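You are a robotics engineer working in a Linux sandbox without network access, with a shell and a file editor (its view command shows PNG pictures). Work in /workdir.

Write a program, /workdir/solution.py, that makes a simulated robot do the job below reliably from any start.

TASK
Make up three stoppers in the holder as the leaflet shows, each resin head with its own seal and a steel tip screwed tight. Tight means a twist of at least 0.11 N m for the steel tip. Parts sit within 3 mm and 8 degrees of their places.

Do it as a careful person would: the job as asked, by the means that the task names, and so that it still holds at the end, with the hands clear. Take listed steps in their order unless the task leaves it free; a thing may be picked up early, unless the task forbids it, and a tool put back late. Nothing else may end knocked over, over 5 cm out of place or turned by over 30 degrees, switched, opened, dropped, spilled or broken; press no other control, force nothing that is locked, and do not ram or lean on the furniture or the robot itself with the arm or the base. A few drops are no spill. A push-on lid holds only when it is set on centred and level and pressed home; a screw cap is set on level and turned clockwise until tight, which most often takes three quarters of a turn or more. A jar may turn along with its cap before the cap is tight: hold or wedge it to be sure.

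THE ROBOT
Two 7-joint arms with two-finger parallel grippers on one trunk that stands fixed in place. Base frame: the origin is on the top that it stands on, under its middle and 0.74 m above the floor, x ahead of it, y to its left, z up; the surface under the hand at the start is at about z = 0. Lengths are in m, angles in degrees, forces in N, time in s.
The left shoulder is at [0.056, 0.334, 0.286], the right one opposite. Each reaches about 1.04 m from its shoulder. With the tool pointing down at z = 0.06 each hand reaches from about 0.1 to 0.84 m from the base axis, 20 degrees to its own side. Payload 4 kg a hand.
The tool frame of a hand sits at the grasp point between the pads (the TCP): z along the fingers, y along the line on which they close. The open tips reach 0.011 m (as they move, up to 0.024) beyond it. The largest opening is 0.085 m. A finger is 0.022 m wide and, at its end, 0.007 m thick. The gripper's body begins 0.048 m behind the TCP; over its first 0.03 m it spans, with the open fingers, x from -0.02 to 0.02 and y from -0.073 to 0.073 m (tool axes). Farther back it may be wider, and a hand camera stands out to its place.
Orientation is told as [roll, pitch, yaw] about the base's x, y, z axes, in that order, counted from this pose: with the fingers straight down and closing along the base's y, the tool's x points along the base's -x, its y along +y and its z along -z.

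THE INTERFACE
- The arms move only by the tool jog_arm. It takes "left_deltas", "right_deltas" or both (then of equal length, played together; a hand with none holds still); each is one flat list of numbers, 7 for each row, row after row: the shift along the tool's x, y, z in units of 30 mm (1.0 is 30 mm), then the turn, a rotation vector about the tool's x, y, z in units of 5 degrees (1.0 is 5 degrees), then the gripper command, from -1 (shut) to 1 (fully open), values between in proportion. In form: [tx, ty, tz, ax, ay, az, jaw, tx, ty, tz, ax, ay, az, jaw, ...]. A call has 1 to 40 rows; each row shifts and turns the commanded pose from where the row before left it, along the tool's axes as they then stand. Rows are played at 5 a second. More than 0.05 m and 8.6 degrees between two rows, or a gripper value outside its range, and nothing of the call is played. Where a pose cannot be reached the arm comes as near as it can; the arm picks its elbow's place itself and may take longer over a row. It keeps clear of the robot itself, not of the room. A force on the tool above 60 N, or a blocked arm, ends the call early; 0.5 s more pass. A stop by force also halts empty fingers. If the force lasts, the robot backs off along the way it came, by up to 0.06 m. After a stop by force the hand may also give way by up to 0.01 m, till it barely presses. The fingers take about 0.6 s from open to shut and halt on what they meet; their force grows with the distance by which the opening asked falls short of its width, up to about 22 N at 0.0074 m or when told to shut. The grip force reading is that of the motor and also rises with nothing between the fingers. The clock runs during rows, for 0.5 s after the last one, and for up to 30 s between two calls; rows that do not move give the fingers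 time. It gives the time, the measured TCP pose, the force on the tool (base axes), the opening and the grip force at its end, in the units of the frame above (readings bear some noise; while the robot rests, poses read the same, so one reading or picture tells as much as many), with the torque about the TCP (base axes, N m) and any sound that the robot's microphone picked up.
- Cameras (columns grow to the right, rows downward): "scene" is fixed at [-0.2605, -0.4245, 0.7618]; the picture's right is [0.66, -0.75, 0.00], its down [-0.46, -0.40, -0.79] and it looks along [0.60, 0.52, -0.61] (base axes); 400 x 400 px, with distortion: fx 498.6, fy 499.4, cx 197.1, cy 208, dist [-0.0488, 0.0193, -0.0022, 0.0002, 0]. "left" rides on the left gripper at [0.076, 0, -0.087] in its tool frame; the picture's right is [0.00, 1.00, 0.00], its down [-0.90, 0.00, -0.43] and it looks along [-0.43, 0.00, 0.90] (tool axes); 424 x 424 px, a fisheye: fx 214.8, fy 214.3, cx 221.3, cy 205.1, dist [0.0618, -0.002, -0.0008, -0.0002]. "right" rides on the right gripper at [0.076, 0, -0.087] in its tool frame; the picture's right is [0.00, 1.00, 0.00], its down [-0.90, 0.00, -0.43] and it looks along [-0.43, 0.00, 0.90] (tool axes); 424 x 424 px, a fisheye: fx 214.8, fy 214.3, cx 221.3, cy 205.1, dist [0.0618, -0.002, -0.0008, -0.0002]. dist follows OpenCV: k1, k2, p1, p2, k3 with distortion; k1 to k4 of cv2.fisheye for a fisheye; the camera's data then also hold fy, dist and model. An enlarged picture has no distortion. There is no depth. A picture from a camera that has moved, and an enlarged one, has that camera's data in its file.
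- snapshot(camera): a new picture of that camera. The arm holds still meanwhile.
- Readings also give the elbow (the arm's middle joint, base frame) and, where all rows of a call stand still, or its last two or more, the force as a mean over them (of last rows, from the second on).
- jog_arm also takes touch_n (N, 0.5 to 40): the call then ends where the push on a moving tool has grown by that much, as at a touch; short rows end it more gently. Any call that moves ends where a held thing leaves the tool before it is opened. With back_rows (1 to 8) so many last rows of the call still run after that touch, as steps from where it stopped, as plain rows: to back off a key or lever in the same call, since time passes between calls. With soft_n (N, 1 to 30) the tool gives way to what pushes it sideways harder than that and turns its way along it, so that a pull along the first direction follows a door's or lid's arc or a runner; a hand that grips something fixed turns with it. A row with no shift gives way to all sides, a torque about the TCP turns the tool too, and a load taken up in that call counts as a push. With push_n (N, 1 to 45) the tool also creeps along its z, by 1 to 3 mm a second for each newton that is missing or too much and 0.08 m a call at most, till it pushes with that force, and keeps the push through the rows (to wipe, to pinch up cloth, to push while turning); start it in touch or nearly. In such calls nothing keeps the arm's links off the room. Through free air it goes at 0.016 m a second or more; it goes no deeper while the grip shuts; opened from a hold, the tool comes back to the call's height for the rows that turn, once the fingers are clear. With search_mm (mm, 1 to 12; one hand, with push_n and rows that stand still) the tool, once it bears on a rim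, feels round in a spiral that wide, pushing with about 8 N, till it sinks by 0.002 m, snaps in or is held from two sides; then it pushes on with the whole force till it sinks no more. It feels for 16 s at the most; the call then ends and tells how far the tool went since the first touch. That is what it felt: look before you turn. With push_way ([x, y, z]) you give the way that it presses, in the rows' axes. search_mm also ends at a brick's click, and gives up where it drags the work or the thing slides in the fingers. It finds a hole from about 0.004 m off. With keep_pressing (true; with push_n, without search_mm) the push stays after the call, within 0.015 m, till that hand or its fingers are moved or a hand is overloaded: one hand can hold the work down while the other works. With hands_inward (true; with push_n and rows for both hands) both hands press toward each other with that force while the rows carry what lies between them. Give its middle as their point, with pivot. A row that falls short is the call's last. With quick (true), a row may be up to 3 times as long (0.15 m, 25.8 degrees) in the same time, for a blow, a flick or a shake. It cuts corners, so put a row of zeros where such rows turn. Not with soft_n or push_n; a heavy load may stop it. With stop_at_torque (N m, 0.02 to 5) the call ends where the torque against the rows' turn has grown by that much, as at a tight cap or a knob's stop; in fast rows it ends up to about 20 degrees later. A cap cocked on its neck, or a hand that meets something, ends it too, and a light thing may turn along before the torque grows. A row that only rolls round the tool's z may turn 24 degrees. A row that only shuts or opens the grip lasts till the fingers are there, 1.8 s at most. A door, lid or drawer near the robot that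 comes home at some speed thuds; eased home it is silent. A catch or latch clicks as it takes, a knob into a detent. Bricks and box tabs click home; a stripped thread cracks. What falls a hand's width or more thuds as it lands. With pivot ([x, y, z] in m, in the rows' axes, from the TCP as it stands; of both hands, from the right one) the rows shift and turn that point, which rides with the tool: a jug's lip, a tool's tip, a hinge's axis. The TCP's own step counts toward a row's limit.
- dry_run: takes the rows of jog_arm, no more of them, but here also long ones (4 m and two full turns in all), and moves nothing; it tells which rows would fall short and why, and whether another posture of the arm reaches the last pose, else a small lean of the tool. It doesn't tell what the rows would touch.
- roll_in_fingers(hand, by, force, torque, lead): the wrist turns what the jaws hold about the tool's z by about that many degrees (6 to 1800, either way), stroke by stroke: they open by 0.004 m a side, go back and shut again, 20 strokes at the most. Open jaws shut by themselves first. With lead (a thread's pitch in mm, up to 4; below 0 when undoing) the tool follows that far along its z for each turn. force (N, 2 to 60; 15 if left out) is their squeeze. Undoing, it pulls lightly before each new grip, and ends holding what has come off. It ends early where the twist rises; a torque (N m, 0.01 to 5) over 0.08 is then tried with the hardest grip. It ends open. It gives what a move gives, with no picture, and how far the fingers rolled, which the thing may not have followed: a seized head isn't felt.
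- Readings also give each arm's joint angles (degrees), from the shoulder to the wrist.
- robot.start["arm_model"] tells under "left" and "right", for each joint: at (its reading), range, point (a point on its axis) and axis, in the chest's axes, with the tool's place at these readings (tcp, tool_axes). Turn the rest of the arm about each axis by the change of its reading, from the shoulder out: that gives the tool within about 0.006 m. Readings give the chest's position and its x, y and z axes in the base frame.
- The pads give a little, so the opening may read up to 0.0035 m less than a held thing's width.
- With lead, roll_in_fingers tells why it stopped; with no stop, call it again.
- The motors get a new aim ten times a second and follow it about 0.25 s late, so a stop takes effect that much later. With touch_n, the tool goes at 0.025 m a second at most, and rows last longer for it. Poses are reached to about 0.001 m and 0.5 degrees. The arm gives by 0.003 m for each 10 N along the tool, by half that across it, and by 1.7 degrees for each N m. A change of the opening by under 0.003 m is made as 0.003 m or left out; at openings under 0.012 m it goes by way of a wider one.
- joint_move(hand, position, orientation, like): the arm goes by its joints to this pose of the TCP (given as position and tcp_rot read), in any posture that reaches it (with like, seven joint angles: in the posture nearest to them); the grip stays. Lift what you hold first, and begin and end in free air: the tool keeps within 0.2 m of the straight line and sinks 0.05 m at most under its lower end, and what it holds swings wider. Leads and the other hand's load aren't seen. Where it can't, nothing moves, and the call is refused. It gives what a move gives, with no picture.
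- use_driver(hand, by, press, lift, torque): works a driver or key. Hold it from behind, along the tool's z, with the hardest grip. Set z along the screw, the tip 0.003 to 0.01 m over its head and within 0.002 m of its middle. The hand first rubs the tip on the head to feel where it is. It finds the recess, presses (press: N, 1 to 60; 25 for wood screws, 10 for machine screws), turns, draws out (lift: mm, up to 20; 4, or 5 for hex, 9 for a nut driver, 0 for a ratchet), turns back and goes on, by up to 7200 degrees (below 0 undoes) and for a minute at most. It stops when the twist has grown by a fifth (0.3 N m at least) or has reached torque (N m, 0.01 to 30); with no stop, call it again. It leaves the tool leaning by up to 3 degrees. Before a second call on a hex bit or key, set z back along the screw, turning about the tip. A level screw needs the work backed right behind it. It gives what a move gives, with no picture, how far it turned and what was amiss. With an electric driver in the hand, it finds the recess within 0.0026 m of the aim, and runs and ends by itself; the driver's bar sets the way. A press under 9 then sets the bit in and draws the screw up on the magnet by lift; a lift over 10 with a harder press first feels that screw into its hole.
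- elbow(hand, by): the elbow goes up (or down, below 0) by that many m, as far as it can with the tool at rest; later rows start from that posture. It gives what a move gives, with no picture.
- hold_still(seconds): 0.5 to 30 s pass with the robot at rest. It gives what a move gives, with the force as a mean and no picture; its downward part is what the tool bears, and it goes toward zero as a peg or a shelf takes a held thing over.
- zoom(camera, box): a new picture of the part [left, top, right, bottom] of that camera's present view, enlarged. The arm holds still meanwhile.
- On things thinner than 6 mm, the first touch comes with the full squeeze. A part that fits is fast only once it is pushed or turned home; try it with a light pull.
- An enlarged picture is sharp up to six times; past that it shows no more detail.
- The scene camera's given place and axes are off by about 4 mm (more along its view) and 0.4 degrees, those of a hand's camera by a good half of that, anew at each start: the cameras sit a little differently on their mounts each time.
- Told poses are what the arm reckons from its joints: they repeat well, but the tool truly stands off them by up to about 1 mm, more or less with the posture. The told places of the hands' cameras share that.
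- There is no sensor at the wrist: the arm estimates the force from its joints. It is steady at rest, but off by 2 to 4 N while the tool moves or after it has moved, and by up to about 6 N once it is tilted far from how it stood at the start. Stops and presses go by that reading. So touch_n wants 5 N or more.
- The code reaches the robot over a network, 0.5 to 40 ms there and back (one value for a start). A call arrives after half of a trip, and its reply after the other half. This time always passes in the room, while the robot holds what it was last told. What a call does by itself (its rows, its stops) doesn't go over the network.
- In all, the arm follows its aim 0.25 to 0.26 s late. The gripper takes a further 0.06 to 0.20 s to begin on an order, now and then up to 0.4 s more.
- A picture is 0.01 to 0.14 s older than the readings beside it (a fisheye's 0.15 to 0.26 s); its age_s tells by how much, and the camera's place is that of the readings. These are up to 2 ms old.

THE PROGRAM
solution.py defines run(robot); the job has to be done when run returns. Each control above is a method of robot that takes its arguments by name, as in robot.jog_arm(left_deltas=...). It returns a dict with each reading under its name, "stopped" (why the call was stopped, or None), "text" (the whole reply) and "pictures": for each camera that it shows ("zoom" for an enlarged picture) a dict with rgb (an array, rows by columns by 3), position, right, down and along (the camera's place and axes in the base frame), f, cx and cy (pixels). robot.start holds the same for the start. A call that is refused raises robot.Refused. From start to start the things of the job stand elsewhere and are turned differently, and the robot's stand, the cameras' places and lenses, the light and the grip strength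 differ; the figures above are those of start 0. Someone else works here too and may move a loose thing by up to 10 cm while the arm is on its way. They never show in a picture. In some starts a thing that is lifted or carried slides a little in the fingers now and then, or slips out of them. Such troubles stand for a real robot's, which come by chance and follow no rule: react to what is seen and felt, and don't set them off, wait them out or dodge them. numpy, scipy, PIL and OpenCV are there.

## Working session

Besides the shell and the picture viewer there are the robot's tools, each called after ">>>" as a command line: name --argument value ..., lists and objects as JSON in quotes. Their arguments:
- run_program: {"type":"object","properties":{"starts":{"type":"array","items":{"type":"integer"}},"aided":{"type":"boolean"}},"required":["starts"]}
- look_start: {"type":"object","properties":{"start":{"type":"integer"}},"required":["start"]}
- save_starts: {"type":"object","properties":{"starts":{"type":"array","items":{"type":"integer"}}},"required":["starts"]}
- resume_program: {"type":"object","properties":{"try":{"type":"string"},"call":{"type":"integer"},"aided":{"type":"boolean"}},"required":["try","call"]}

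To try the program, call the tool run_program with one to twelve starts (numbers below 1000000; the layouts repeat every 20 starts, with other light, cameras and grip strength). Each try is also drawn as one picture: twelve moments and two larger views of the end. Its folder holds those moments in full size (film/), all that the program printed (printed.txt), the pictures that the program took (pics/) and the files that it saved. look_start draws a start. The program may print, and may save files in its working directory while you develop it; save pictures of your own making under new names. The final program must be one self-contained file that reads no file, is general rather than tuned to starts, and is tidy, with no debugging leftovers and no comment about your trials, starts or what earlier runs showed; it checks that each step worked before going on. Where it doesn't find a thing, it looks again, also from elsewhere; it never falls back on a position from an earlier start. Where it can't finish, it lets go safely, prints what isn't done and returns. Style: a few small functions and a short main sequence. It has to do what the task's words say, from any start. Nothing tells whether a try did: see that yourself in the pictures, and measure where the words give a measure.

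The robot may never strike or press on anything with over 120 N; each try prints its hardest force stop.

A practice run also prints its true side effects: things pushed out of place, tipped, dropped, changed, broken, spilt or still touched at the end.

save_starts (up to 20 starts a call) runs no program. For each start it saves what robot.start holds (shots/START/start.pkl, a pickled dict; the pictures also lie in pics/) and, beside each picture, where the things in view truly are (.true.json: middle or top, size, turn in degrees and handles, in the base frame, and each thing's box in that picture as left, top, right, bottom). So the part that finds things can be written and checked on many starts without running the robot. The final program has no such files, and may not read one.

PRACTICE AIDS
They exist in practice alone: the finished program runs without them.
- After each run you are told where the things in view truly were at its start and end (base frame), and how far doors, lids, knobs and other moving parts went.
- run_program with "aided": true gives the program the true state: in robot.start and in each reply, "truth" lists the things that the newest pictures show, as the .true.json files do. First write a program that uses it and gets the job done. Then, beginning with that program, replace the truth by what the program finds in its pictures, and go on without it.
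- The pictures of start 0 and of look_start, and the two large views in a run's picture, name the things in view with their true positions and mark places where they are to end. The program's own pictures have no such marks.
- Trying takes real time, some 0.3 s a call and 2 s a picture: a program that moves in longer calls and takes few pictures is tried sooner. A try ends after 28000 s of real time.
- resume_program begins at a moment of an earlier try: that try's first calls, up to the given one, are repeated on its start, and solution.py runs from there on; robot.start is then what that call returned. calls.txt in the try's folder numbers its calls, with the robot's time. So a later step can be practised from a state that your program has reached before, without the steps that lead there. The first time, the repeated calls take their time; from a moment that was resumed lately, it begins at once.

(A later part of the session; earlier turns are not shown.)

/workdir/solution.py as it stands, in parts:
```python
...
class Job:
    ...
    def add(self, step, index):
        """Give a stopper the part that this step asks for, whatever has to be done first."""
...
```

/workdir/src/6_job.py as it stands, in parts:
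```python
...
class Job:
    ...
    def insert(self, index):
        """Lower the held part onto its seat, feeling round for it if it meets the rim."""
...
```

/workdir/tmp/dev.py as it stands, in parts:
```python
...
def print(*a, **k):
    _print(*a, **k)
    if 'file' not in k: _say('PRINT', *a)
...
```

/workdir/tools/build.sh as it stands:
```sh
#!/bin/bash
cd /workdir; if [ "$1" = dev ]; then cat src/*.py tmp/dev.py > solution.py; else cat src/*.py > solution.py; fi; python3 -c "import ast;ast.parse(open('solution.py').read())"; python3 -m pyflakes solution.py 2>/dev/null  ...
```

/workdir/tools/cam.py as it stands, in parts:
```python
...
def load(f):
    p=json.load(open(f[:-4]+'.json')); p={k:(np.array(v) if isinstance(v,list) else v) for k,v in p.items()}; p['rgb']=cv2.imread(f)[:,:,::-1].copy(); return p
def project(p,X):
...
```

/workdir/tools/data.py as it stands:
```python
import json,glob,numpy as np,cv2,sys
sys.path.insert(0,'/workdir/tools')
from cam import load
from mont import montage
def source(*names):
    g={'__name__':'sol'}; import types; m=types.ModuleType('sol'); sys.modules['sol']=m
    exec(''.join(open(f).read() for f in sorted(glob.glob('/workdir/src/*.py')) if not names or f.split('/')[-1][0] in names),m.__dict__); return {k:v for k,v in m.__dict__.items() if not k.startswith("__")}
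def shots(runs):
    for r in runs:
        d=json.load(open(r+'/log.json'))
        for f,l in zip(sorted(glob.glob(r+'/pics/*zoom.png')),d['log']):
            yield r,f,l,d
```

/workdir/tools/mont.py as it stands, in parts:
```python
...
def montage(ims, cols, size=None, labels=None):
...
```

>>> run_program --starts '[43,46,55,56]' --aided true

```text
start 43: the program ran to its end; ended at 1010 s after 388 calls; force stops 0; side effects: none; picture: runs/034_start43/film.png
truly, at the start (base frame, m): square resin head middle [0.233, 0.134, 0.028], turned 2.0 degrees; ribbed seal middle [0.394, 0.114, 0.011], turned 6.0 degrees; six-sided resin head middle [0.209, 0.023, 0.028], turned -8.0 degrees; ribbed seal middle [0.452, -0.039, 0.011], turned -92.0 degrees; eight-sided resin head middle [0.428, 0.182, 0.028], turned -9.0 degrees; ribbed seal middle [0.357, -0.142, 0.011], turned -167.0 degrees; steel tip middle [0.462, 0.037, 0.009], turned 21.0 degrees; steel tip middle [0.277, 0.283, 0.009], turned -179.0 degrees; steel tip middle [0.247, -0.09, 0.009], turned 16.0 degrees; leaflet middle [0.618, -0.003, 0.133], turned -91.0 degrees; pouring funnel middle [0.44, 0.46, 0.027], turned 90.0 degrees; funnel block middle [0.44, 0.46, 0.01], turned -90.0 degrees; thumb nut middle [0.335, 0.42, 0.008], turned 90.0 degrees; ball stopper pattern middle [0.345, 0.495, 0.022], turned -90.0 degrees; thumb nut middle [0.265, 0.42, 0.008], turned 90.0 degrees; locating dome middle [0.475, 0.54, 0.009], turned 90.0 degrees
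truly, at the end (base frame, m): square resin head middle [0.32, 0.097, 0.043], turned 0.0 degrees; ribbed seal middle [0.32, 0.097, 0.052], turned 18.0 degrees; six-sided resin head middle [0.32, 0.025, 0.043], turned -30.0 degrees; ribbed seal middle [0.32, 0.024, 0.052], turned -64.0 degrees; eight-sided resin head middle [0.32, -0.047, 0.043], turned -2.0 degrees; ribbed seal middle [0.32, -0.047, 0.052], turned -140.0 degrees; steel tip middle [0.32, 0.097, 0.078], turned 145.0 degrees; steel tip middle [0.32, -0.047, 0.078], turned -115.0 degrees; steel tip middle [0.32, 0.025, 0.078], turned -77.0 degrees; faceted stopper pattern middle [0.265, 0.575, 0.023], turned -90.0 degrees; pointed stopper pattern middle [0.265, 0.495, 0.025], turned -90.0 degrees
Trying again: the part slipped in the fingers.
TIGHT moved by nip, by 0.14 check, by second nip: [7.0, 0.0, 1.0] the twist at the wrist rose to
Trying again: the part slipped in the fingers.
TIGHT moved by nip, by 0.14 check, by second nip: [7.0, 1.0, 0.0] the twist at the wrist rose to
TIGHT moved by nip, by 0.14 check, by second nip: [3.0, 0.0, 1.0] the twist at the wrist rose to
All three stoppers are made up.

start 46: the program ran to its end; ended at 1115 s after 422 calls; force stops 0; side effects: none; picture: runs/034_start46/film.png
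truly, at the start (base frame, m): square resin head middle [0.316, 0.119, 0.028], turned -97.0 degrees; ribbed seal middle [0.217, -0.345, 0.011], turned 51.0 degrees; six-sided resin head middle [0.169, -0.174, 0.028], turned -178.0 degrees; ribbed seal middle [0.113, -0.169, 0.011], turned -34.0 degrees; eight-sided resin head middle [0.197, 0.029, 0.028], turned 6.0 degrees; ribbed seal middle [0.414, -0.091, 0.011], turned 46.0 degrees; steel tip middle [0.38, 0.09, 0.009], turned 150.0 degrees; steel tip middle [0.188, 0.14, 0.009], turned 172.0 degrees; steel tip middle [0.3, -0.281, 0.009], turned -142.0 degrees; leaflet middle [0.562, -0.098, 0.133], turned -92.0 degrees; lid middle [0.615, -0.605, 0.173], turned -115.0 degrees; pouring funnel middle [0.39, 0.31, 0.027], turned 90.0 degrees; funnel block middle [0.39, 0.31, 0.01], turned -90.0 degrees; thumb nut middle [0.285, 0.27, 0.008], turned 90.0 degrees; spray can middle [0.615, -0.605, 0.089], turned -115.0 degrees
truly, at the end (base frame, m): square resin head middle [0.27, -0.053, 0.043], turned -92.0 degrees; ribbed seal middle [0.27, -0.053, 0.052], turned 108.0 degrees; six-sided resin head middle [0.27, -0.125, 0.043], turned -153.0 degrees; ribbed seal middle [0.27, -0.125, 0.052], turned -7.0 degrees; eight-sided resin head middle [0.27, -0.197, 0.043], turned 41.0 degrees; ribbed seal middle [0.27, -0.196, 0.052], turned 11.0 degrees; steel tip middle [0.27, -0.053, 0.078], turned -83.0 degrees; steel tip middle [0.27, -0.197, 0.078], turned 68.0 degrees; steel tip middle [0.27, -0.125, 0.078], turned 24.0 degrees
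TIGHT moved by nip, by 0.14 check, by second nip: [9.0, 0.0, 1.0] the twist at the wrist rose to
Trying again: the steel tip is no longer where it was.
TIGHT moved by nip, by 0.14 check, by second nip: [3.0, 0.0, 1.0] the twist at the wrist rose to
TIGHT moved by nip, by 0.14 check, by second nip: [1.0, 1.0, 1.0] the twist at the wrist rose to
All three stoppers are made up.

start 55: the program ran to its end; ended at 946 s after 349 calls; force stops 0; side effects: none; picture: runs/034_start55/film.png
truly, at the start (base frame, m): square resin head middle [0.156, 0.088, 0.028], turned 95.0 degrees; ribbed seal middle [0.127, 0.006, 0.011], turned -93.0 degrees; six-sided resin head middle [0.213, 0.167, 0.028], turned -5.0 degrees; ribbed seal middle [0.131, -0.076, 0.011], turned 70.0 degrees; eight-sided resin head middle [0.382, 0.106, 0.028], turned 102.0 degrees; ribbed seal middle [0.089, -0.171, 0.011], turned 78.0 degrees; steel tip middle [0.258, -0.263, 0.009], turned 54.0 degrees; steel tip middle [0.223, 0.085, 0.009], turned 174.0 degrees; steel tip middle [0.474, 0.072, 0.009], turned 64.0 degrees; leaflet middle [0.507, -0.195, 0.133], turned -87.0 degrees; pouring funnel middle [0.39, 0.36, 0.027], turned 90.0 degrees; funnel block middle [0.39, 0.36, 0.01], turned -90.0 degrees; thumb nut middle [0.285, 0.32, 0.008], turned 90.0 degrees; ball stopper pattern middle [0.295, 0.395, 0.022], turned -90.0 degrees; thumb nut middle [0.215, 0.32, 0.008], turned 90.0 degrees; locating dome middle [0.425, 0.44, 0.009], turned 90.0 degrees
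truly, at the end (base frame, m): square resin head middle [0.27, -0.003, 0.043], turned 88.0 degrees; ribbed seal middle [0.27, -0.003, 0.052], turned -127.0 degrees; six-sided resin head middle [0.27, -0.075, 0.043], turned -33.0 degrees; ribbed seal middle [0.27, -0.075, 0.052], turned 21.0 degrees; eight-sided resin head middle [0.27, -0.147, 0.043], turned 86.0 degrees; ribbed seal middle [0.27, -0.147, 0.052], turned 89.0 degrees; steel tip middle [0.27, -0.075, 0.078], turned 72.0 degrees; steel tip middle [0.27, -0.003, 0.078], turned -58.0 degrees; steel tip middle [0.27, -0.147, 0.078], turned -167.0 degrees; faceted stopper pattern middle [0.215, 0.475, 0.023], turned -90.0 degrees; pointed stopper pattern middle [0.215, 0.395, 0.025], turned -90.0 degrees
TIGHT moved by nip, by 0.14 check, by second nip: [1.0, 0.0, 1.0] the twist at the wrist rose to
TIGHT moved by nip, by 0.14 check, by second nip: [0.0, 1.0, 0.0] the twist at the wrist rose to
TIGHT moved by nip, by 0.14 check, by second nip: [2.0, 0.0, 1.0] the twist at the wrist rose to
All three stoppers are made up.

start 56: the program ran to its end; ended at 1005 s after 374 calls; force stops 0; side effects: none; picture: runs/034_start56/film.png
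truly, at the start (base frame, m): square resin head middle [0.196, -0.175, 0.028], turned -52.0 degrees; ribbed seal middle [0.319, -0.359, 0.011], turned 117.0 degrees; six-sided resin head middle [0.332, 0.119, 0.028], turned 167.0 degrees; ribbed seal middle [0.224, -0.526, 0.011], turned 31.0 degrees; eight-sided resin head middle [0.447, 0.036, 0.028], turned -109.0 degrees; ribbed seal middle [0.416, -0.236, 0.011], turned 175.0 degrees; steel tip middle [0.252, -0.126, 0.009], turned 108.0 degrees; steel tip middle [0.222, -0.292, 0.009], turned 164.0 degrees; steel tip middle [0.404, -0.299, 0.009], turned 167.0 degrees; pouring funnel middle [0.44, 0.26, 0.027], turned 90.0 degrees; funnel block middle [0.44, 0.26, 0.01], turned -90.0 degrees; thumb nut middle [0.335, 0.22, 0.008], turned 90.0 degrees; leaflet middle [0.618, -0.191, 0.133], turned -90.0 degrees; ball stopper pattern middle [0.345, 0.295, 0.022], turned -90.0 degrees; thumb nut middle [0.265, 0.22, 0.008], turned 90.0 degrees; locating dome middle [0.475, 0.34, 0.009], turned 90.0 degrees
truly, at the end (base frame, m): square resin head middle [0.32, -0.103, 0.043], turned -1.0 degrees; ribbed seal middle [0.32, -0.102, 0.052], turned 100.0 degrees; six-sided resin head middle [0.32, -0.175, 0.043], turned 147.0 degrees; ribbed seal middle [0.32, -0.175, 0.052], turned 11.0 degrees; eight-sided resin head middle [0.32, -0.247, 0.043], turned -139.0 degrees; ribbed seal middle [0.32, -0.247, 0.052], turned -175.0 degrees; steel tip middle [0.32, -0.103, 0.078], turned -40.0 degrees; steel tip middle [0.32, -0.175, 0.078], turned 85.0 degrees; steel tip middle [0.32, -0.247, 0.078], turned -150.0 degrees
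TIGHT moved by nip, by 0.14 check, by second nip: [5.0, 0.0, 1.0] the twist at the wrist rose to
TIGHT moved by nip, by 0.14 check, by second nip: [1.0, 0.0, 1.0] the twist at the wrist rose to
TIGHT moved by nip, by 0.14 check, by second nip: [2.0, 1.0, 0.0] the twist at the wrist rose to
All three stoppers are made up.
```

```bash
cd /workdir; for r in runs/034_*; do echo == $r; grep -A1 "roll_in_fingers.*'by': 45" $r/log.txt | grep -v '^--' | cut -c1-420 | head -6; done
```

```text
== runs/034_start43
[225] roll_in_fingers right {'by': 45, 'torque': 0.3} t=484 [320.6, 96.4, 88.7] [0, 0, 108] w 29.3 F [-1.1, 1.1, -1.9] the twist at the wrist rose to the torque asked for 
[225]     fingers rolled: 15.0 | strokes: 2 | stopped: the twist at the wrist rose to the torque asked for [73.0, 41.0, 24.0, 93.4, -20.9, 50.4, -112.5]
[226] roll_in_fingers right {'by': 45, 'torque': 0.14} t=495 [320.4, 96.8, 88.5] [0, 0, 101] w 29.6 F [0.2, 0.9, -1.0] the twist at the wrist rose to the torque asked for 
[226]     fingers rolled: 2.0 | strokes: 2 | stopped: the twist at the wrist rose to the torque asked for [74.2, 41.1, 25.9, 93.7, -22.5, 50.4, -118.5]
[229] roll_in_fingers right {'by': 45, 'torque': 0.3} t=512 [320.1, 96.2, 89.3] [0, 0, 49] w 29.3 F [-0.8, -0.1, -1.4] the twist at the wrist rose to the torque asked for 
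[229]     fingers rolled: 34.0 | strokes: 2 | stopped: the twist at the wrist rose to the torque asked for [82.1, 43.8, 39.3, 94.3, -33.4, 53.9, -161.5]
== runs/034_start46
[237] roll_in_fingers right {'by': 45, 'torque': 0.3} t=530 [270.3, -52.8, 88.6] [0, 0, 94] w 29.1 F [-1.2, 0.4, 1.1]  
[237]     fingers rolled: 45.0 | strokes: 1 [78.0, 28.1, 34.5, 123.7, -28.0, 35.6, -109.8]
[238] roll_in_fingers right {'by': 45, 'torque': 0.14} t=541 [270.4, -52.8, 88.6] [0, 0, 90] w 29.6 F [-0.2, 1.2, 0.9] the twist at the wrist rose to the torque asked for 
[238]     fingers rolled: 1.0 | strokes: 2 | stopped: the twist at the wrist rose to the torque asked for [78.7, 28.3, 35.4, 123.8, -28.7, 35.7, -112.7]
[241] roll_in_fingers right {'by': 45, 'torque': 0.3} t=550 [270.6, -52.3, 88.2] [0, 0, 45] w 29.6 F [-0.5, 1.1, 2.0]  
[241]     fingers rolled: 45.0 | strokes: 1 [85.7, 30.8, 45.7, 124.1, -36.5, 38.8, -149.4]
== runs/034_start55
[227] roll_in_fingers right {'by': 45, 'torque': 0.3} t=501 [269.8, -3.3, 88.7] [0, -1, 137] w 29.6 F [0.6, -1.6, 0.3]  
[227]     fingers rolled: 45.0 | strokes: 1 [71.0, 29.5, 19.7, 116.2, -17.2, 36.6, -83.0]
[228] roll_in_fingers right {'by': 45, 'torque': 0.14} t=513 [270.1, -3.6, 88.6] [0, -1, 120] w 30.4 F [-0.5, -3.0, 1.5] the twist at the wrist rose to the torque asked for 
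[228]     fingers rolled: 2.0 | strokes: 2 | stopped: the twist at the wrist rose to the torque asked for [74.3, 30.0, 24.3, 116.5, -20.8, 37.0, -95.9]
[231] roll_in_fingers right {'by': 45, 'torque': 0.3} t=521 [269.9, -3.2, 88.6] [0, -1, 75] w 29.6 F [1.0, -2.1, -1.1]  
[231]     fingers rolled: 45.0 | strokes: 1 [81.7, 31.7, 34.8, 116.8, -29.0, 39.3, -132.8]
== runs/034_start56
[223] roll_in_fingers right {'by': 45, 'torque': 0.3} t=488 [320.2, -105.2, 89.5] [1, 0, 10] w 29.5 F [0.9, 0.8, 0.8]  
[223]     fingers rolled: 45.0 | strokes: 1 [80.6, 34.9, 58.1, 125.0, -45.9, 44.7, -161.8]
[224] roll_in_fingers right {'by': 45, 'torque': 0.14} t=505 [319.6, -105.2, 89.7] [1, 0, 47] w 30.4 F [1.0, 0.7, 1.0] the twist at the wrist rose to the torque asked for 
[224]     fingers rolled: 2.0 | strokes: 2 | stopped: the twist at the wrist rose to the torque asked for [74.6, 30.9, 47.9, 124.9, -38.6, 39.8, -132.5]
[227] roll_in_fingers right {'by': 45, 'torque': 0.3} t=514 [319.3, -104.7, 88.9] [1, 0, 2] w 29.5 F [-0.2, -0.4, 0.8]  
[227]     fingers rolled: 45.0 | strokes: 1 [80.8, 34.8, 58.0, 125.3, -46.1, 44.2, -169.7]
```

```bash
cd /workdir; ls shots | head -30; ls shots/0 shots/0/pics; ls runs/034_start43 runs/034_start43/pics | head -30; cat tools/mont.py; cat tools/cam.py
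```

```text
0
1
10
11
12
13
14
15
16
17
18
19
2
3
4
5
6
7
8
9
shots/0:
pics
start.pkl

shots/0/pics:
000_left.json
000_left.png
000_left.true.json
000_right.json
000_right.png
000_right.true.json
000_scene.json
000_scene.png
000_scene.true.json
runs/034_start43:
calls.txt
film
film.png
log.txt
pics
printed.txt
records.json
solution.py

runs/034_start43/pics:
000_left.json
000_left.png
000_right.json
000_right.png
000_scene.json
000_scene.png
013_zoom.json
013_zoom.png
026_zoom.json
026_zoom.png
031_zoom.json
031_zoom.png
039_zoom.json
039_zoom.png
055_zoom.json
055_zoom.png
064_zoom.json
064_zoom.png
069_zoom.json
import sys, cv2, numpy as np
def montage(ims, cols, size=None, labels=None):
    out=[]
    for i,im in enumerate(ims):
        if size:
            s=size/max(im.shape[:2]); im=cv2.resize(im,None,fx=s,fy=s,interpolation=cv2.INTER_CUBIC if s>1 else cv2.INTER_AREA)
        im=im.copy()
        if labels: cv2.putText(im,labels[i],(2,12),cv2.FONT_HERSHEY_SIMPLEX,0.4,(0,255,255),1)
        out.append(im)
    H=max(i.shape[0] for i in out); W=max(i.shape[1] for i in out)
    rows=(len(out)+cols-1)//cols
    M=np.zeros((rows*H,cols*W,3),np.uint8)
    for i,im in enumerate(out):
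        r,c=divmod(i,cols); M[r*H:r*H+im.shape[0],c*W:c*W+im.shape[1]]=im
    return M
if __name__=='__main__':
    o,cols,size=sys.argv[1],int(sys.argv[2]),int(sys.argv[3]); fs=sys.argv[4:]
    cv2.imwrite(o,montage([cv2.imread(f) for f in fs],cols,size,[f.replace('/pics','').replace('runs/','').replace('shots/','').replace('.png','') for f in fs]))
import numpy as np, cv2, json
def load(f):
    p=json.load(open(f[:-4]+'.json')); p={k:(np.array(v) if isinstance(v,list) else v) for k,v in p.items()}; p['rgb']=cv2.imread(f)[:,:,::-1].copy(); return p
def project(p,X):
    q=(np.asarray(X,float)-p['position'])@np.array([p['right'],p['down'],p['along']]).T
    x,y,z=q[...,0],q[...,1],q[...,2]; r=np.hypot(x,y)+1e-12
    if p.get('model')=='fisheye':
        t=np.arctan2(r,z); k=p['dist']; s=t*(1+k[0]*t**2+k[1]*t**4+k[2]*t**6+k[3]*t**8)/r; a,b=x*s,y*s
    else:
        z=np.maximum(z,1e-6); a,b=x/z,y/z
        if 'dist' in p:
            k=p['dist']; r2=a*a+b*b; g=1+k[0]*r2+k[1]*r2*r2
            a,b=a*g+2*k[2]*a*b+k[3]*(r2+2*a*a),b*g+k[2]*(r2+2*b*b)+2*k[3]*a*b
    return np.stack([p['cx']+p['f']*a,p['cy']+p.get('fy',p['f'])*b],-1)
def rect(p,x0,x1,y0,y1,res,z=0):
    X,Y=np.meshgrid(np.arange(x1,x0,-res),np.arange(y1,y0,-res),indexing='ij')
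    uv=project(p,np.stack([X,Y,X*0+z],-1)).astype(np.float32)
    return cv2.remap(p['rgb'],uv[...,0],uv[...,1],cv2.INTER_LINEAR)
```

```bash
cd /workdir; python3 - <<'E'
import json,glob,sys,cv2,numpy as np,re
sys.path.insert(0,'tools')
from cam import *; from mont import montage
t=json.load(open('shots/0/pics/000_right.true.json'))
print([x for x in (t if isinstance(t,list) else t.get('things',t)) if 'leaflet' in str(x)][:1])
ims=[];lab=[]
for s in range(20):
    best=None
    for cam in ('left','right','scene'):
        T=json.load(open(f'shots/{s}/pics/000_{cam}.true.json'))
        T=T if isinstance(T,list) else T['things']
        for x in T:
            if x['name']=='leaflet': best=x
    c=np.array(best['centre']); yaw=np.radians(best['yaw']+90)
    ex=np.array([np.cos(yaw),np.sin(yaw),0]); ey=np.array([-np.sin(yaw),np.cos(yaw),0])
    foot=c*[1,1,0]-0.0965*ex
    U,V=np.meshgrid(np.linspace(0.21,-0.21,420),np.linspace(1,0,296))
    P=foot+U[...,None]*ey+V[...,None]*(0.135*ex+[0,0,0.265])
    cands=[]
    for cam in ('left','right'):
        p=load(f'shots/{s}/pics/000_{cam}.png'); 
        cands.append((abs(p['position'][1]-c[1]),p))
    p=load(f'shots/{s}/pics/000_scene.png')
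    uv=project(p,P).astype(np.float32)
    ims.append(cv2.remap(p['rgb'],uv[...,0],uv[...,1],cv2.INTER_CUBIC)[:,:,::-1]); lab.append(str(s))
cv2.imwrite('tmp/m.png',montage(ims,5,380,lab))
E
```

```text
[{'name': 'leaflet', 'centre': [0.591, 0.118, 0.133], 'size': [0.42, 0.193, 0.265], 'yaw': -96.0, 'tilt': 0, 'foot_top_z': [0.0, 0.265], 'box': [224, 167, 464, 368]}]
```

View /workdir/tmp/m.png

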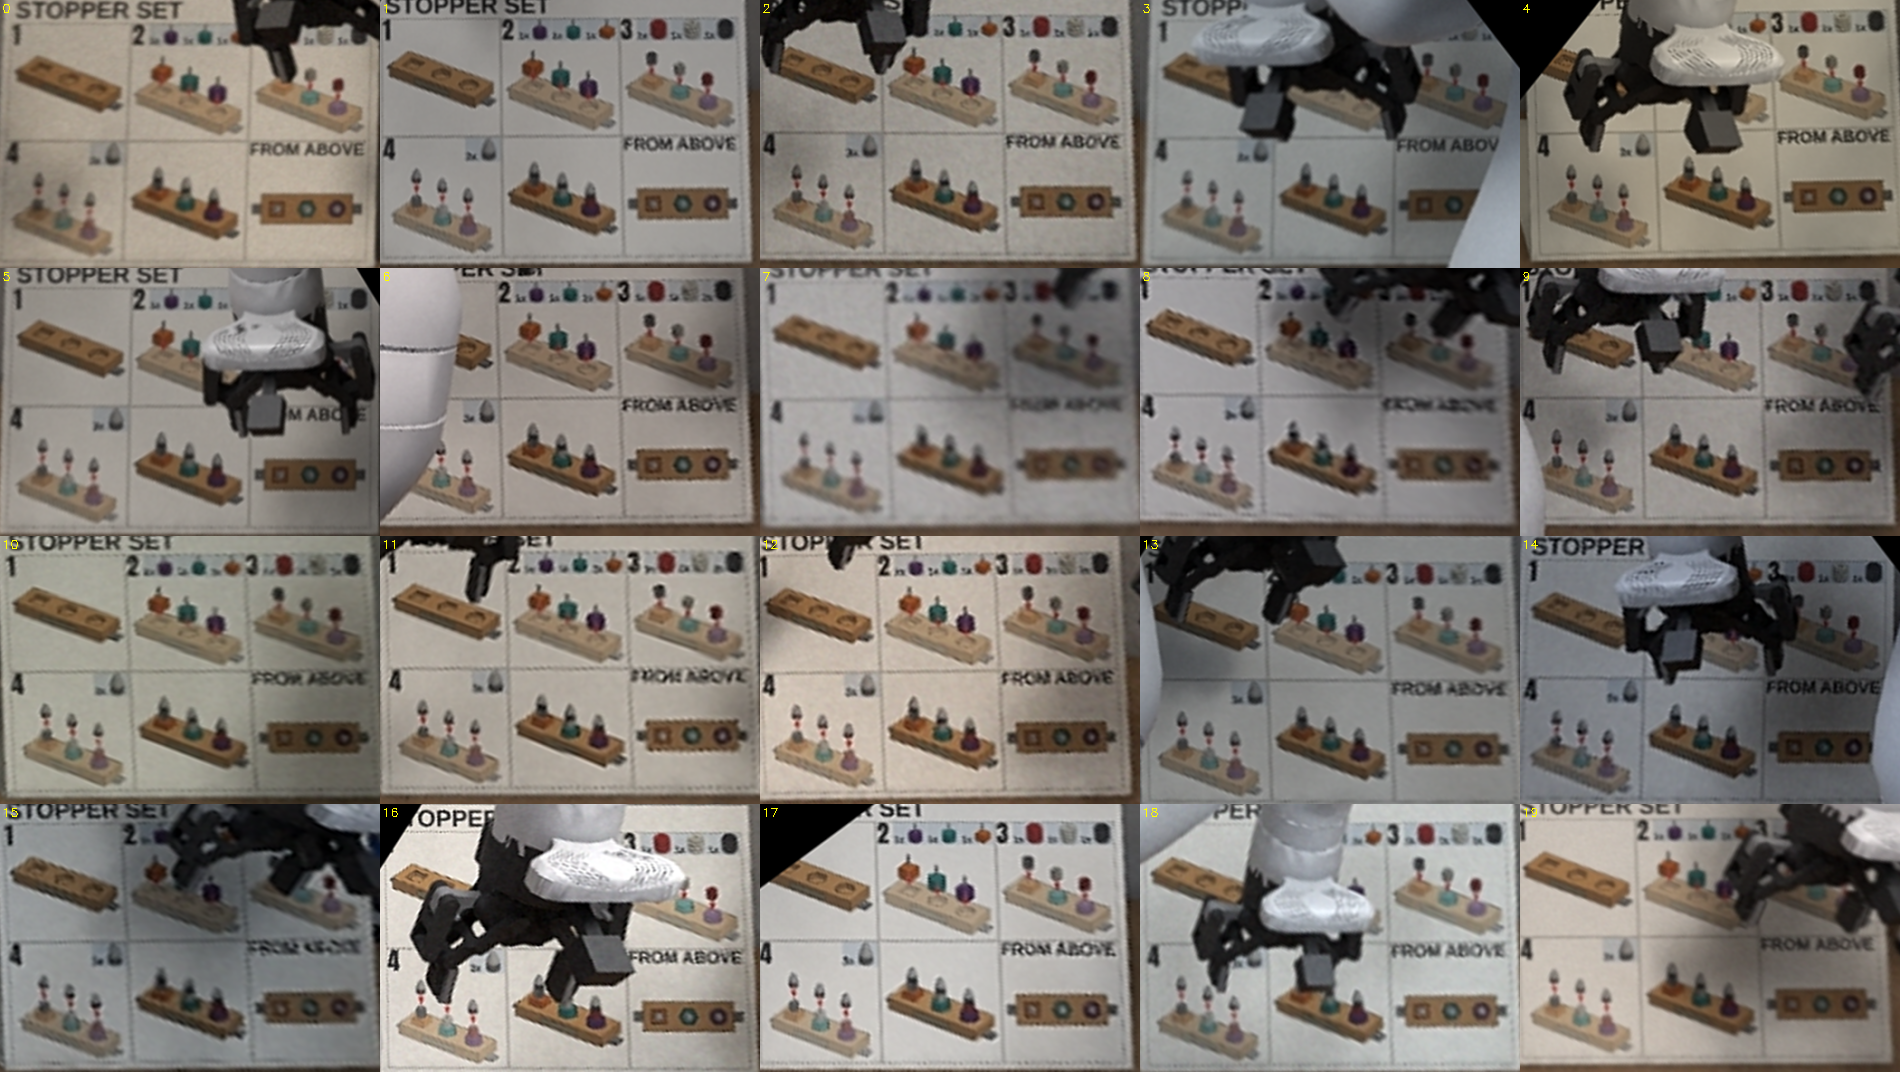

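```bash
cd /workdir; tools/build.sh; python3 -m pyflakes --version; wc -l solution.py; awk 'length>120{print FILENAME": "FNR": "length}' solution.py; grep -n -i -E "debug|trial|start [0-9]|run [0-9]|TODO|open\(|truth" solution.py; python3 - <<'E'
import ast,re,collections
src=open('solution.py').read(); t=ast.parse(src)
defs=set()
for n in ast.walk(t):
    if isinstance(n,(ast.FunctionDef,ast.ClassDef)): defs.add(n.name)
    if isinstance(n,ast.Name) and isinstance(n.ctx,ast.Store): defs.add(n.id)
    if isinstance(n,ast.Attribute) and isinstance(n.ctx,ast.Store): defs.add(n.attr)
    if isinstance(n,ast.alias): defs.add((n.asname or n.name).split('.')[0])
uses=collections.Counter()
for n in ast.walk(t):
    if isinstance(n,ast.Name) and isinstance(n.ctx,ast.Load): uses[n.id]+=1
    if isinstance(n,ast.Attribute) and isinstance(n.ctx,ast.Load): uses[n.attr]+=1
print('unused',[d for d in defs if not uses[d]])
for f in ast.walk(t):
    if isinstance(f,ast.FunctionDef):
        loads={n.id for n in ast.walk(f) if isinstance(n,ast.Name) and isinstance(n.ctx,ast.Load)}
        st={n.id for n in ast.walk(f) if isinstance(n,ast.Name) and isinstance(n.ctx,ast.Store)}|{a.arg for a in f.args.args}
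        u=st-loads-{'_','self'}
        if u: print(f.name,u)
print(sorted([(f.end_lineno-f.lineno+1,f.name) for f in ast.walk(t) if isinstance(f,ast.FunctionDef)])[::-1][:10])
E
grep -n "#" solution.py | cut -c1-150
```

```text
1361 solution.py
unused ['run', '_', '__init__']
strokes {'picture'}
[(24, 'plans'), (22, 'scan'), (22, 'postures'), (20, 'take'), (20, 'advance'), (18, 'route'), (18, 'calibrate'), (17, 'spot_plans'), (16, 'search_holder'), (16, 'insert')]
26:THREAD_PITCH, THREAD_TURNS = 1.0, 3     # the pitch is in mm
87:    flats: int          # 0 for a round part
88:    body: np.ndarray    # corners round the z axis, with the base at 0
89:    marks: tuple        # likewise for a head's top face and its stud
90:    lines: np.ndarray   # strokes on the surface: bore, ribs and knurl
91:    tint: tuple         # log of its brightness over the bench's, of red / green and of blue / green
92:    weights: tuple      # how much each of these three tells
93:    grip: float         # finger tips over the base, when it is held upright
94:    margin: float       # likewise when it is taken lying, to be stood up
95:    entry: float        # height of the base where it meets its pocket or stud
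96:    seat: float         # height of the base where it comes to rest there
97:    pitches: tuple      # how far its axis may dip when it lies on its side
144:    foot: np.ndarray    # the point of the surface under the middle of its base
352:        self.loose = []         # parts that are still to be fitted
353:        self.others = []        # where small things stand that are no parts
409:    part: Part = None       # the part as it is taken or set down there
429:        self.load = {hand: 0.0 for hand in HANDS}       # the width of what a hand holds
430:        self.hover = None       # the hand that is down at work, and the place that it came from
431:        self.refused = {hand: [] for hand in HANDS}     # postures that turned out to be of no use
825:    SIGHT = turn("y", -10) @ UP     # a line of sight in the tool frame that passes the fingers
830:        self.tried = []     # where on the holder a fallen part has been thought to be
975:SKEWS = (0, 15, 30, 90, 45, 75, 60)     # of the jaws to a lying part, the best first
1069:        self.held = None        # the hand, the part as it was taken and the aim at which it was
1070:        self.doubts = 0         # how often in a row a part was not resting as expected
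1071:        self.turned = 0.0       # how far the tip in work has been rolled down its thread
1229:            return aim.part     # it may only have slid in the fingers; the rolling will tell
python3.13: No module named pyflakes
```

```bash
cd /workdir; cat tools/fakeall.sh; cat tools/fake.py; nproc
```

```text
#!/bin/bash
cd /workdir; export OMP_NUM_THREADS=1 OPENBLAS_NUM_THREADS=1
timeout 570 python3 tools/fake.py $1 0 1 2 3 4 5 6 7 8 9 > tmp/f1.txt 2>&1 & timeout 570 python3 tools/fake.py $1 10 11 12 13 14 15 16 17 18 19 > tmp/f2.txt 2>&1; wait; cut -c1-${W:-260} tmp/f1.txt tmp/f2.txt
"""offline planner test: python3 tools/fake.py seed starts..."""
import os,sys,pickle,time,json,glob; sys.path.insert(0,'/workdir/tools')
import numpy as np
from data import source
source(); import sol
from sol import *
def layout(s):
    T={}
    for f in glob.glob(f'/workdir/shots/{s}/pics/*.true.json'):
        d=json.load(open(f)); d=d if isinstance(d,list) else d.get('things',d)
        for t in d: T[(t['name'],tuple(round(x,3) for x in t['centre'][:2]))]=t
    return list(T.values())
class Fake:
    class Refused(Exception): pass
    def __init__(s,n):
        s.start=pickle.load(open(f'/workdir/shots/{n}/start.pkl','rb')); s.arms={h:Arm(s.start,h) for h in HANDS}
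        s.q={h:np.radians(s.start[h+'_joint angles']) for h in HANDS}; s.w={h:0.085 for h in HANDS}; s.n=0; s.width=0.02; s.short=0
    def reply(s,stopped=None):
        s.n+=1; r={'stopped':stopped,'text':''}
        for h in HANDS:
            tcp,tool,_,_=s.arms[h].forward(s.q[h][None])
            r[h+'_position']=tcp[0]; r[h+'_tcp_rot']=Rotation.from_matrix(tool[0]@FINGERS_DOWN).as_euler('xyz',degrees=True); r[h+'_joint angles']=np.degrees(s.q[h]); r[h+'_gripper_width']=s.w[h]; r[h+'_force']=[0,0,0]
        return r
    def joint_move(s,hand,position,orientation,like): s.q[hand]=np.radians(like); return s.reply()
    def play(s,k):
        h='left' if 'left_deltas' in k else 'right'; q=s.q[h][None]; tcp,tool,_,_=s.arms[h].forward(q); tcp,tool=tcp[0],tool[0]; ok=True
        for r in np.reshape(k[h+'_deltas'],(-1,7)):
            tcp=tcp+tool@r[:3]*0.03; tool=tool@Rotation.from_rotvec(r[3:6]*5,degrees=True).as_matrix(); q,o=s.arms[h].follow(q,tcp[None],tool[None]); ok&=o[0]
        return h,q[0],ok,(r[6]+1)/2*0.085
    def jog_arm(s,**k):
        h,q,ok,w=s.play(k); s.q[h]=q; s.w[h]=w if w>0.001 else s.width; s.short+=not ok; return s.reply()
    def dry_run(s,**k): return {'text':'ok' if s.play(k)[2] else 'fall short'}
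    def hold_still(s,seconds): return s.reply()
    def roll_in_fingers(s,hand,**k): s.w[hand]=0.03; return {**s.reply('rose to the torque'),'fingers rolled':1000}
def trial(n,seed,verbose=False,shuffle=0.0):
    rng=np.random.default_rng(seed*100+n); T=layout(n); robot=Fake(n); job=Job(robot); room=job.room
    fb=[t for t in T if t['name']=='funnel block']; c=np.array(fb[0]['centre'][:2])-[0.12,0.435] if fb else np.array([0.22,-0.225])
    room.holder=Holder(np.r_[c,0],0.0); L=[t for t in T if t['name']=='leaflet'][0]; ly=(L['yaw']+45)%90-45
    room.leaflet=Leaflet(np.r_[L['centre'][:2],0]-turn('z',ly)@[0.0965,0,0],ly)
    seals=list(rng.permutation(3)); parts=[]
    for t in T:
        p=np.r_[t['centre'][:2],0]
        if 'resin head' in t['name']: parts.append(Part([h for h in HEADS if h.name[:3]==t['name'][:3]][0],p,t['yaw']))
        elif 'seal' in t['name']: parts.append(Part(SEALS[seals.pop()],p))
        elif t['name']=='steel tip': parts.append(Part(TIP,p).turned(rng.uniform(0,360),t['tilt']-90))
    for k in seals: parts.append(Part(SEALS[k],np.array([0.02,-0.087,0])))
    room.loose=parts
    if shuffle:
        for i,p in enumerate(parts):
            for _ in range(50):
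                a=rng.uniform(0,6.3); q=p.moved(rng.uniform(0.03,shuffle)*np.array([np.cos(a),np.sin(a),0])); m=q.middle[None]; r=q.bounds[0][2]+0.012
                if min(room.things_distance(m,[p])[0],room.holder.distance(m)[0],room.leaflet.distance(m)[0],job.body.trunk_distance(m)[0])>r and m[0,0]>-0.04: parts[i]=q; break
    costs=[]; og=job.body.go_to
    def go(plans):
        p=og(plans); costs.append(p.cost); return p
    job.body.go_to=go
    log=[]; takes=[0]
    def ident(pic,point,kinds,*a,**k):
        takes[0]+=1; p=min(room.loose,key=lambda p:np.linalg.norm((p.middle-point)[:2])); robot.width=p.kind.width; return p
    sol.identify=ident; job.eyes.zoom=lambda *a:None; job.eyes.confirm=lambda *a:True
    def search(*a,**k):
        for p in parts:
            if p.kind in room.missing() and p not in room.loose and not any(p is t for t in taken): room.loose.append(p)
    taken=[]; parts=list(parts); job.eyes.search=search
    old=job.take
    def take(part,*a):
        r=old(part,*a); taken.append(part); return r
    job.take=take
    oldp=job.put_down
    def put(*a):
        oldp(*a); p=room.loose[-1]; parts.append(p); log.append(f"{p.kind.name[:5]}>{'L' if p.lying else 'U'}{np.round(p.foot[:2]*100).astype(int).tolist()}")
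    job.put_down=put
    sol.print=lambda *a:log.append(' '.join(a)); t0=time.process_time()
    for h in HANDS:
        x,y,z=job.body.pose(h)[0]; job.body.jog(h,np.array([0.32,y,0.35]),step=0.03)
    ok=True
    try:
        for step in range(3):
            for index in range(3): job.add(step,index)
    except (Failed,Unfinished) as e: ok=False; log.append('STOP '+str(e))
    job.withdraw()
    if os.environ.get("C"): print(np.round(costs,1).tolist())
    bad=[l for l in log if 'Trying' in l or 'STOP' in l]
    print(n,seed,'ok ' if ok else 'BAD','takes',takes[0],'calls',robot.n,'short',robot.short,f'cpu {time.process_time()-t0:.0f}',(log if verbose else list(dict.fromkeys(bad))),flush=True)
    return job
if __name__=='__main__':
    import os
    for n in (map(int,sys.argv[2:]) if sys.argv[2:] else range(20)): trial(n,int(sys.argv[1]),os.environ.get('V'),float(os.environ.get('S',0)))
2
```

```bash
cd /workdir; python3 - <<'E'
import symtable,builtins
src=open('solution.py').read(); top=symtable.symtable(src,'s','exec')
known={s.get_name() for s in top.get_symbols() if s.is_assigned() or s.is_imported() or s.is_namespace()}|set(dir(builtins))
def walk(t):
    for s in t.get_symbols():
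        if s.is_global() and s.is_referenced() and s.get_name() not in known: print('undefined',t.get_name(),s.get_name())
    for c in t.get_children(): walk(c)
walk(top); print('names checked')
E
cat src/*.py | cmp - solution.py && echo clean build; cp -r src src_035; head -5 runs/034_start43/calls.txt
```

```text
names checked
clean build
1 1.1 s jog_arm
2 2.9 s jog_arm
3 4.2 s jog_arm
4 5.3 s jog_arm
5 8.2 s joint_move
```

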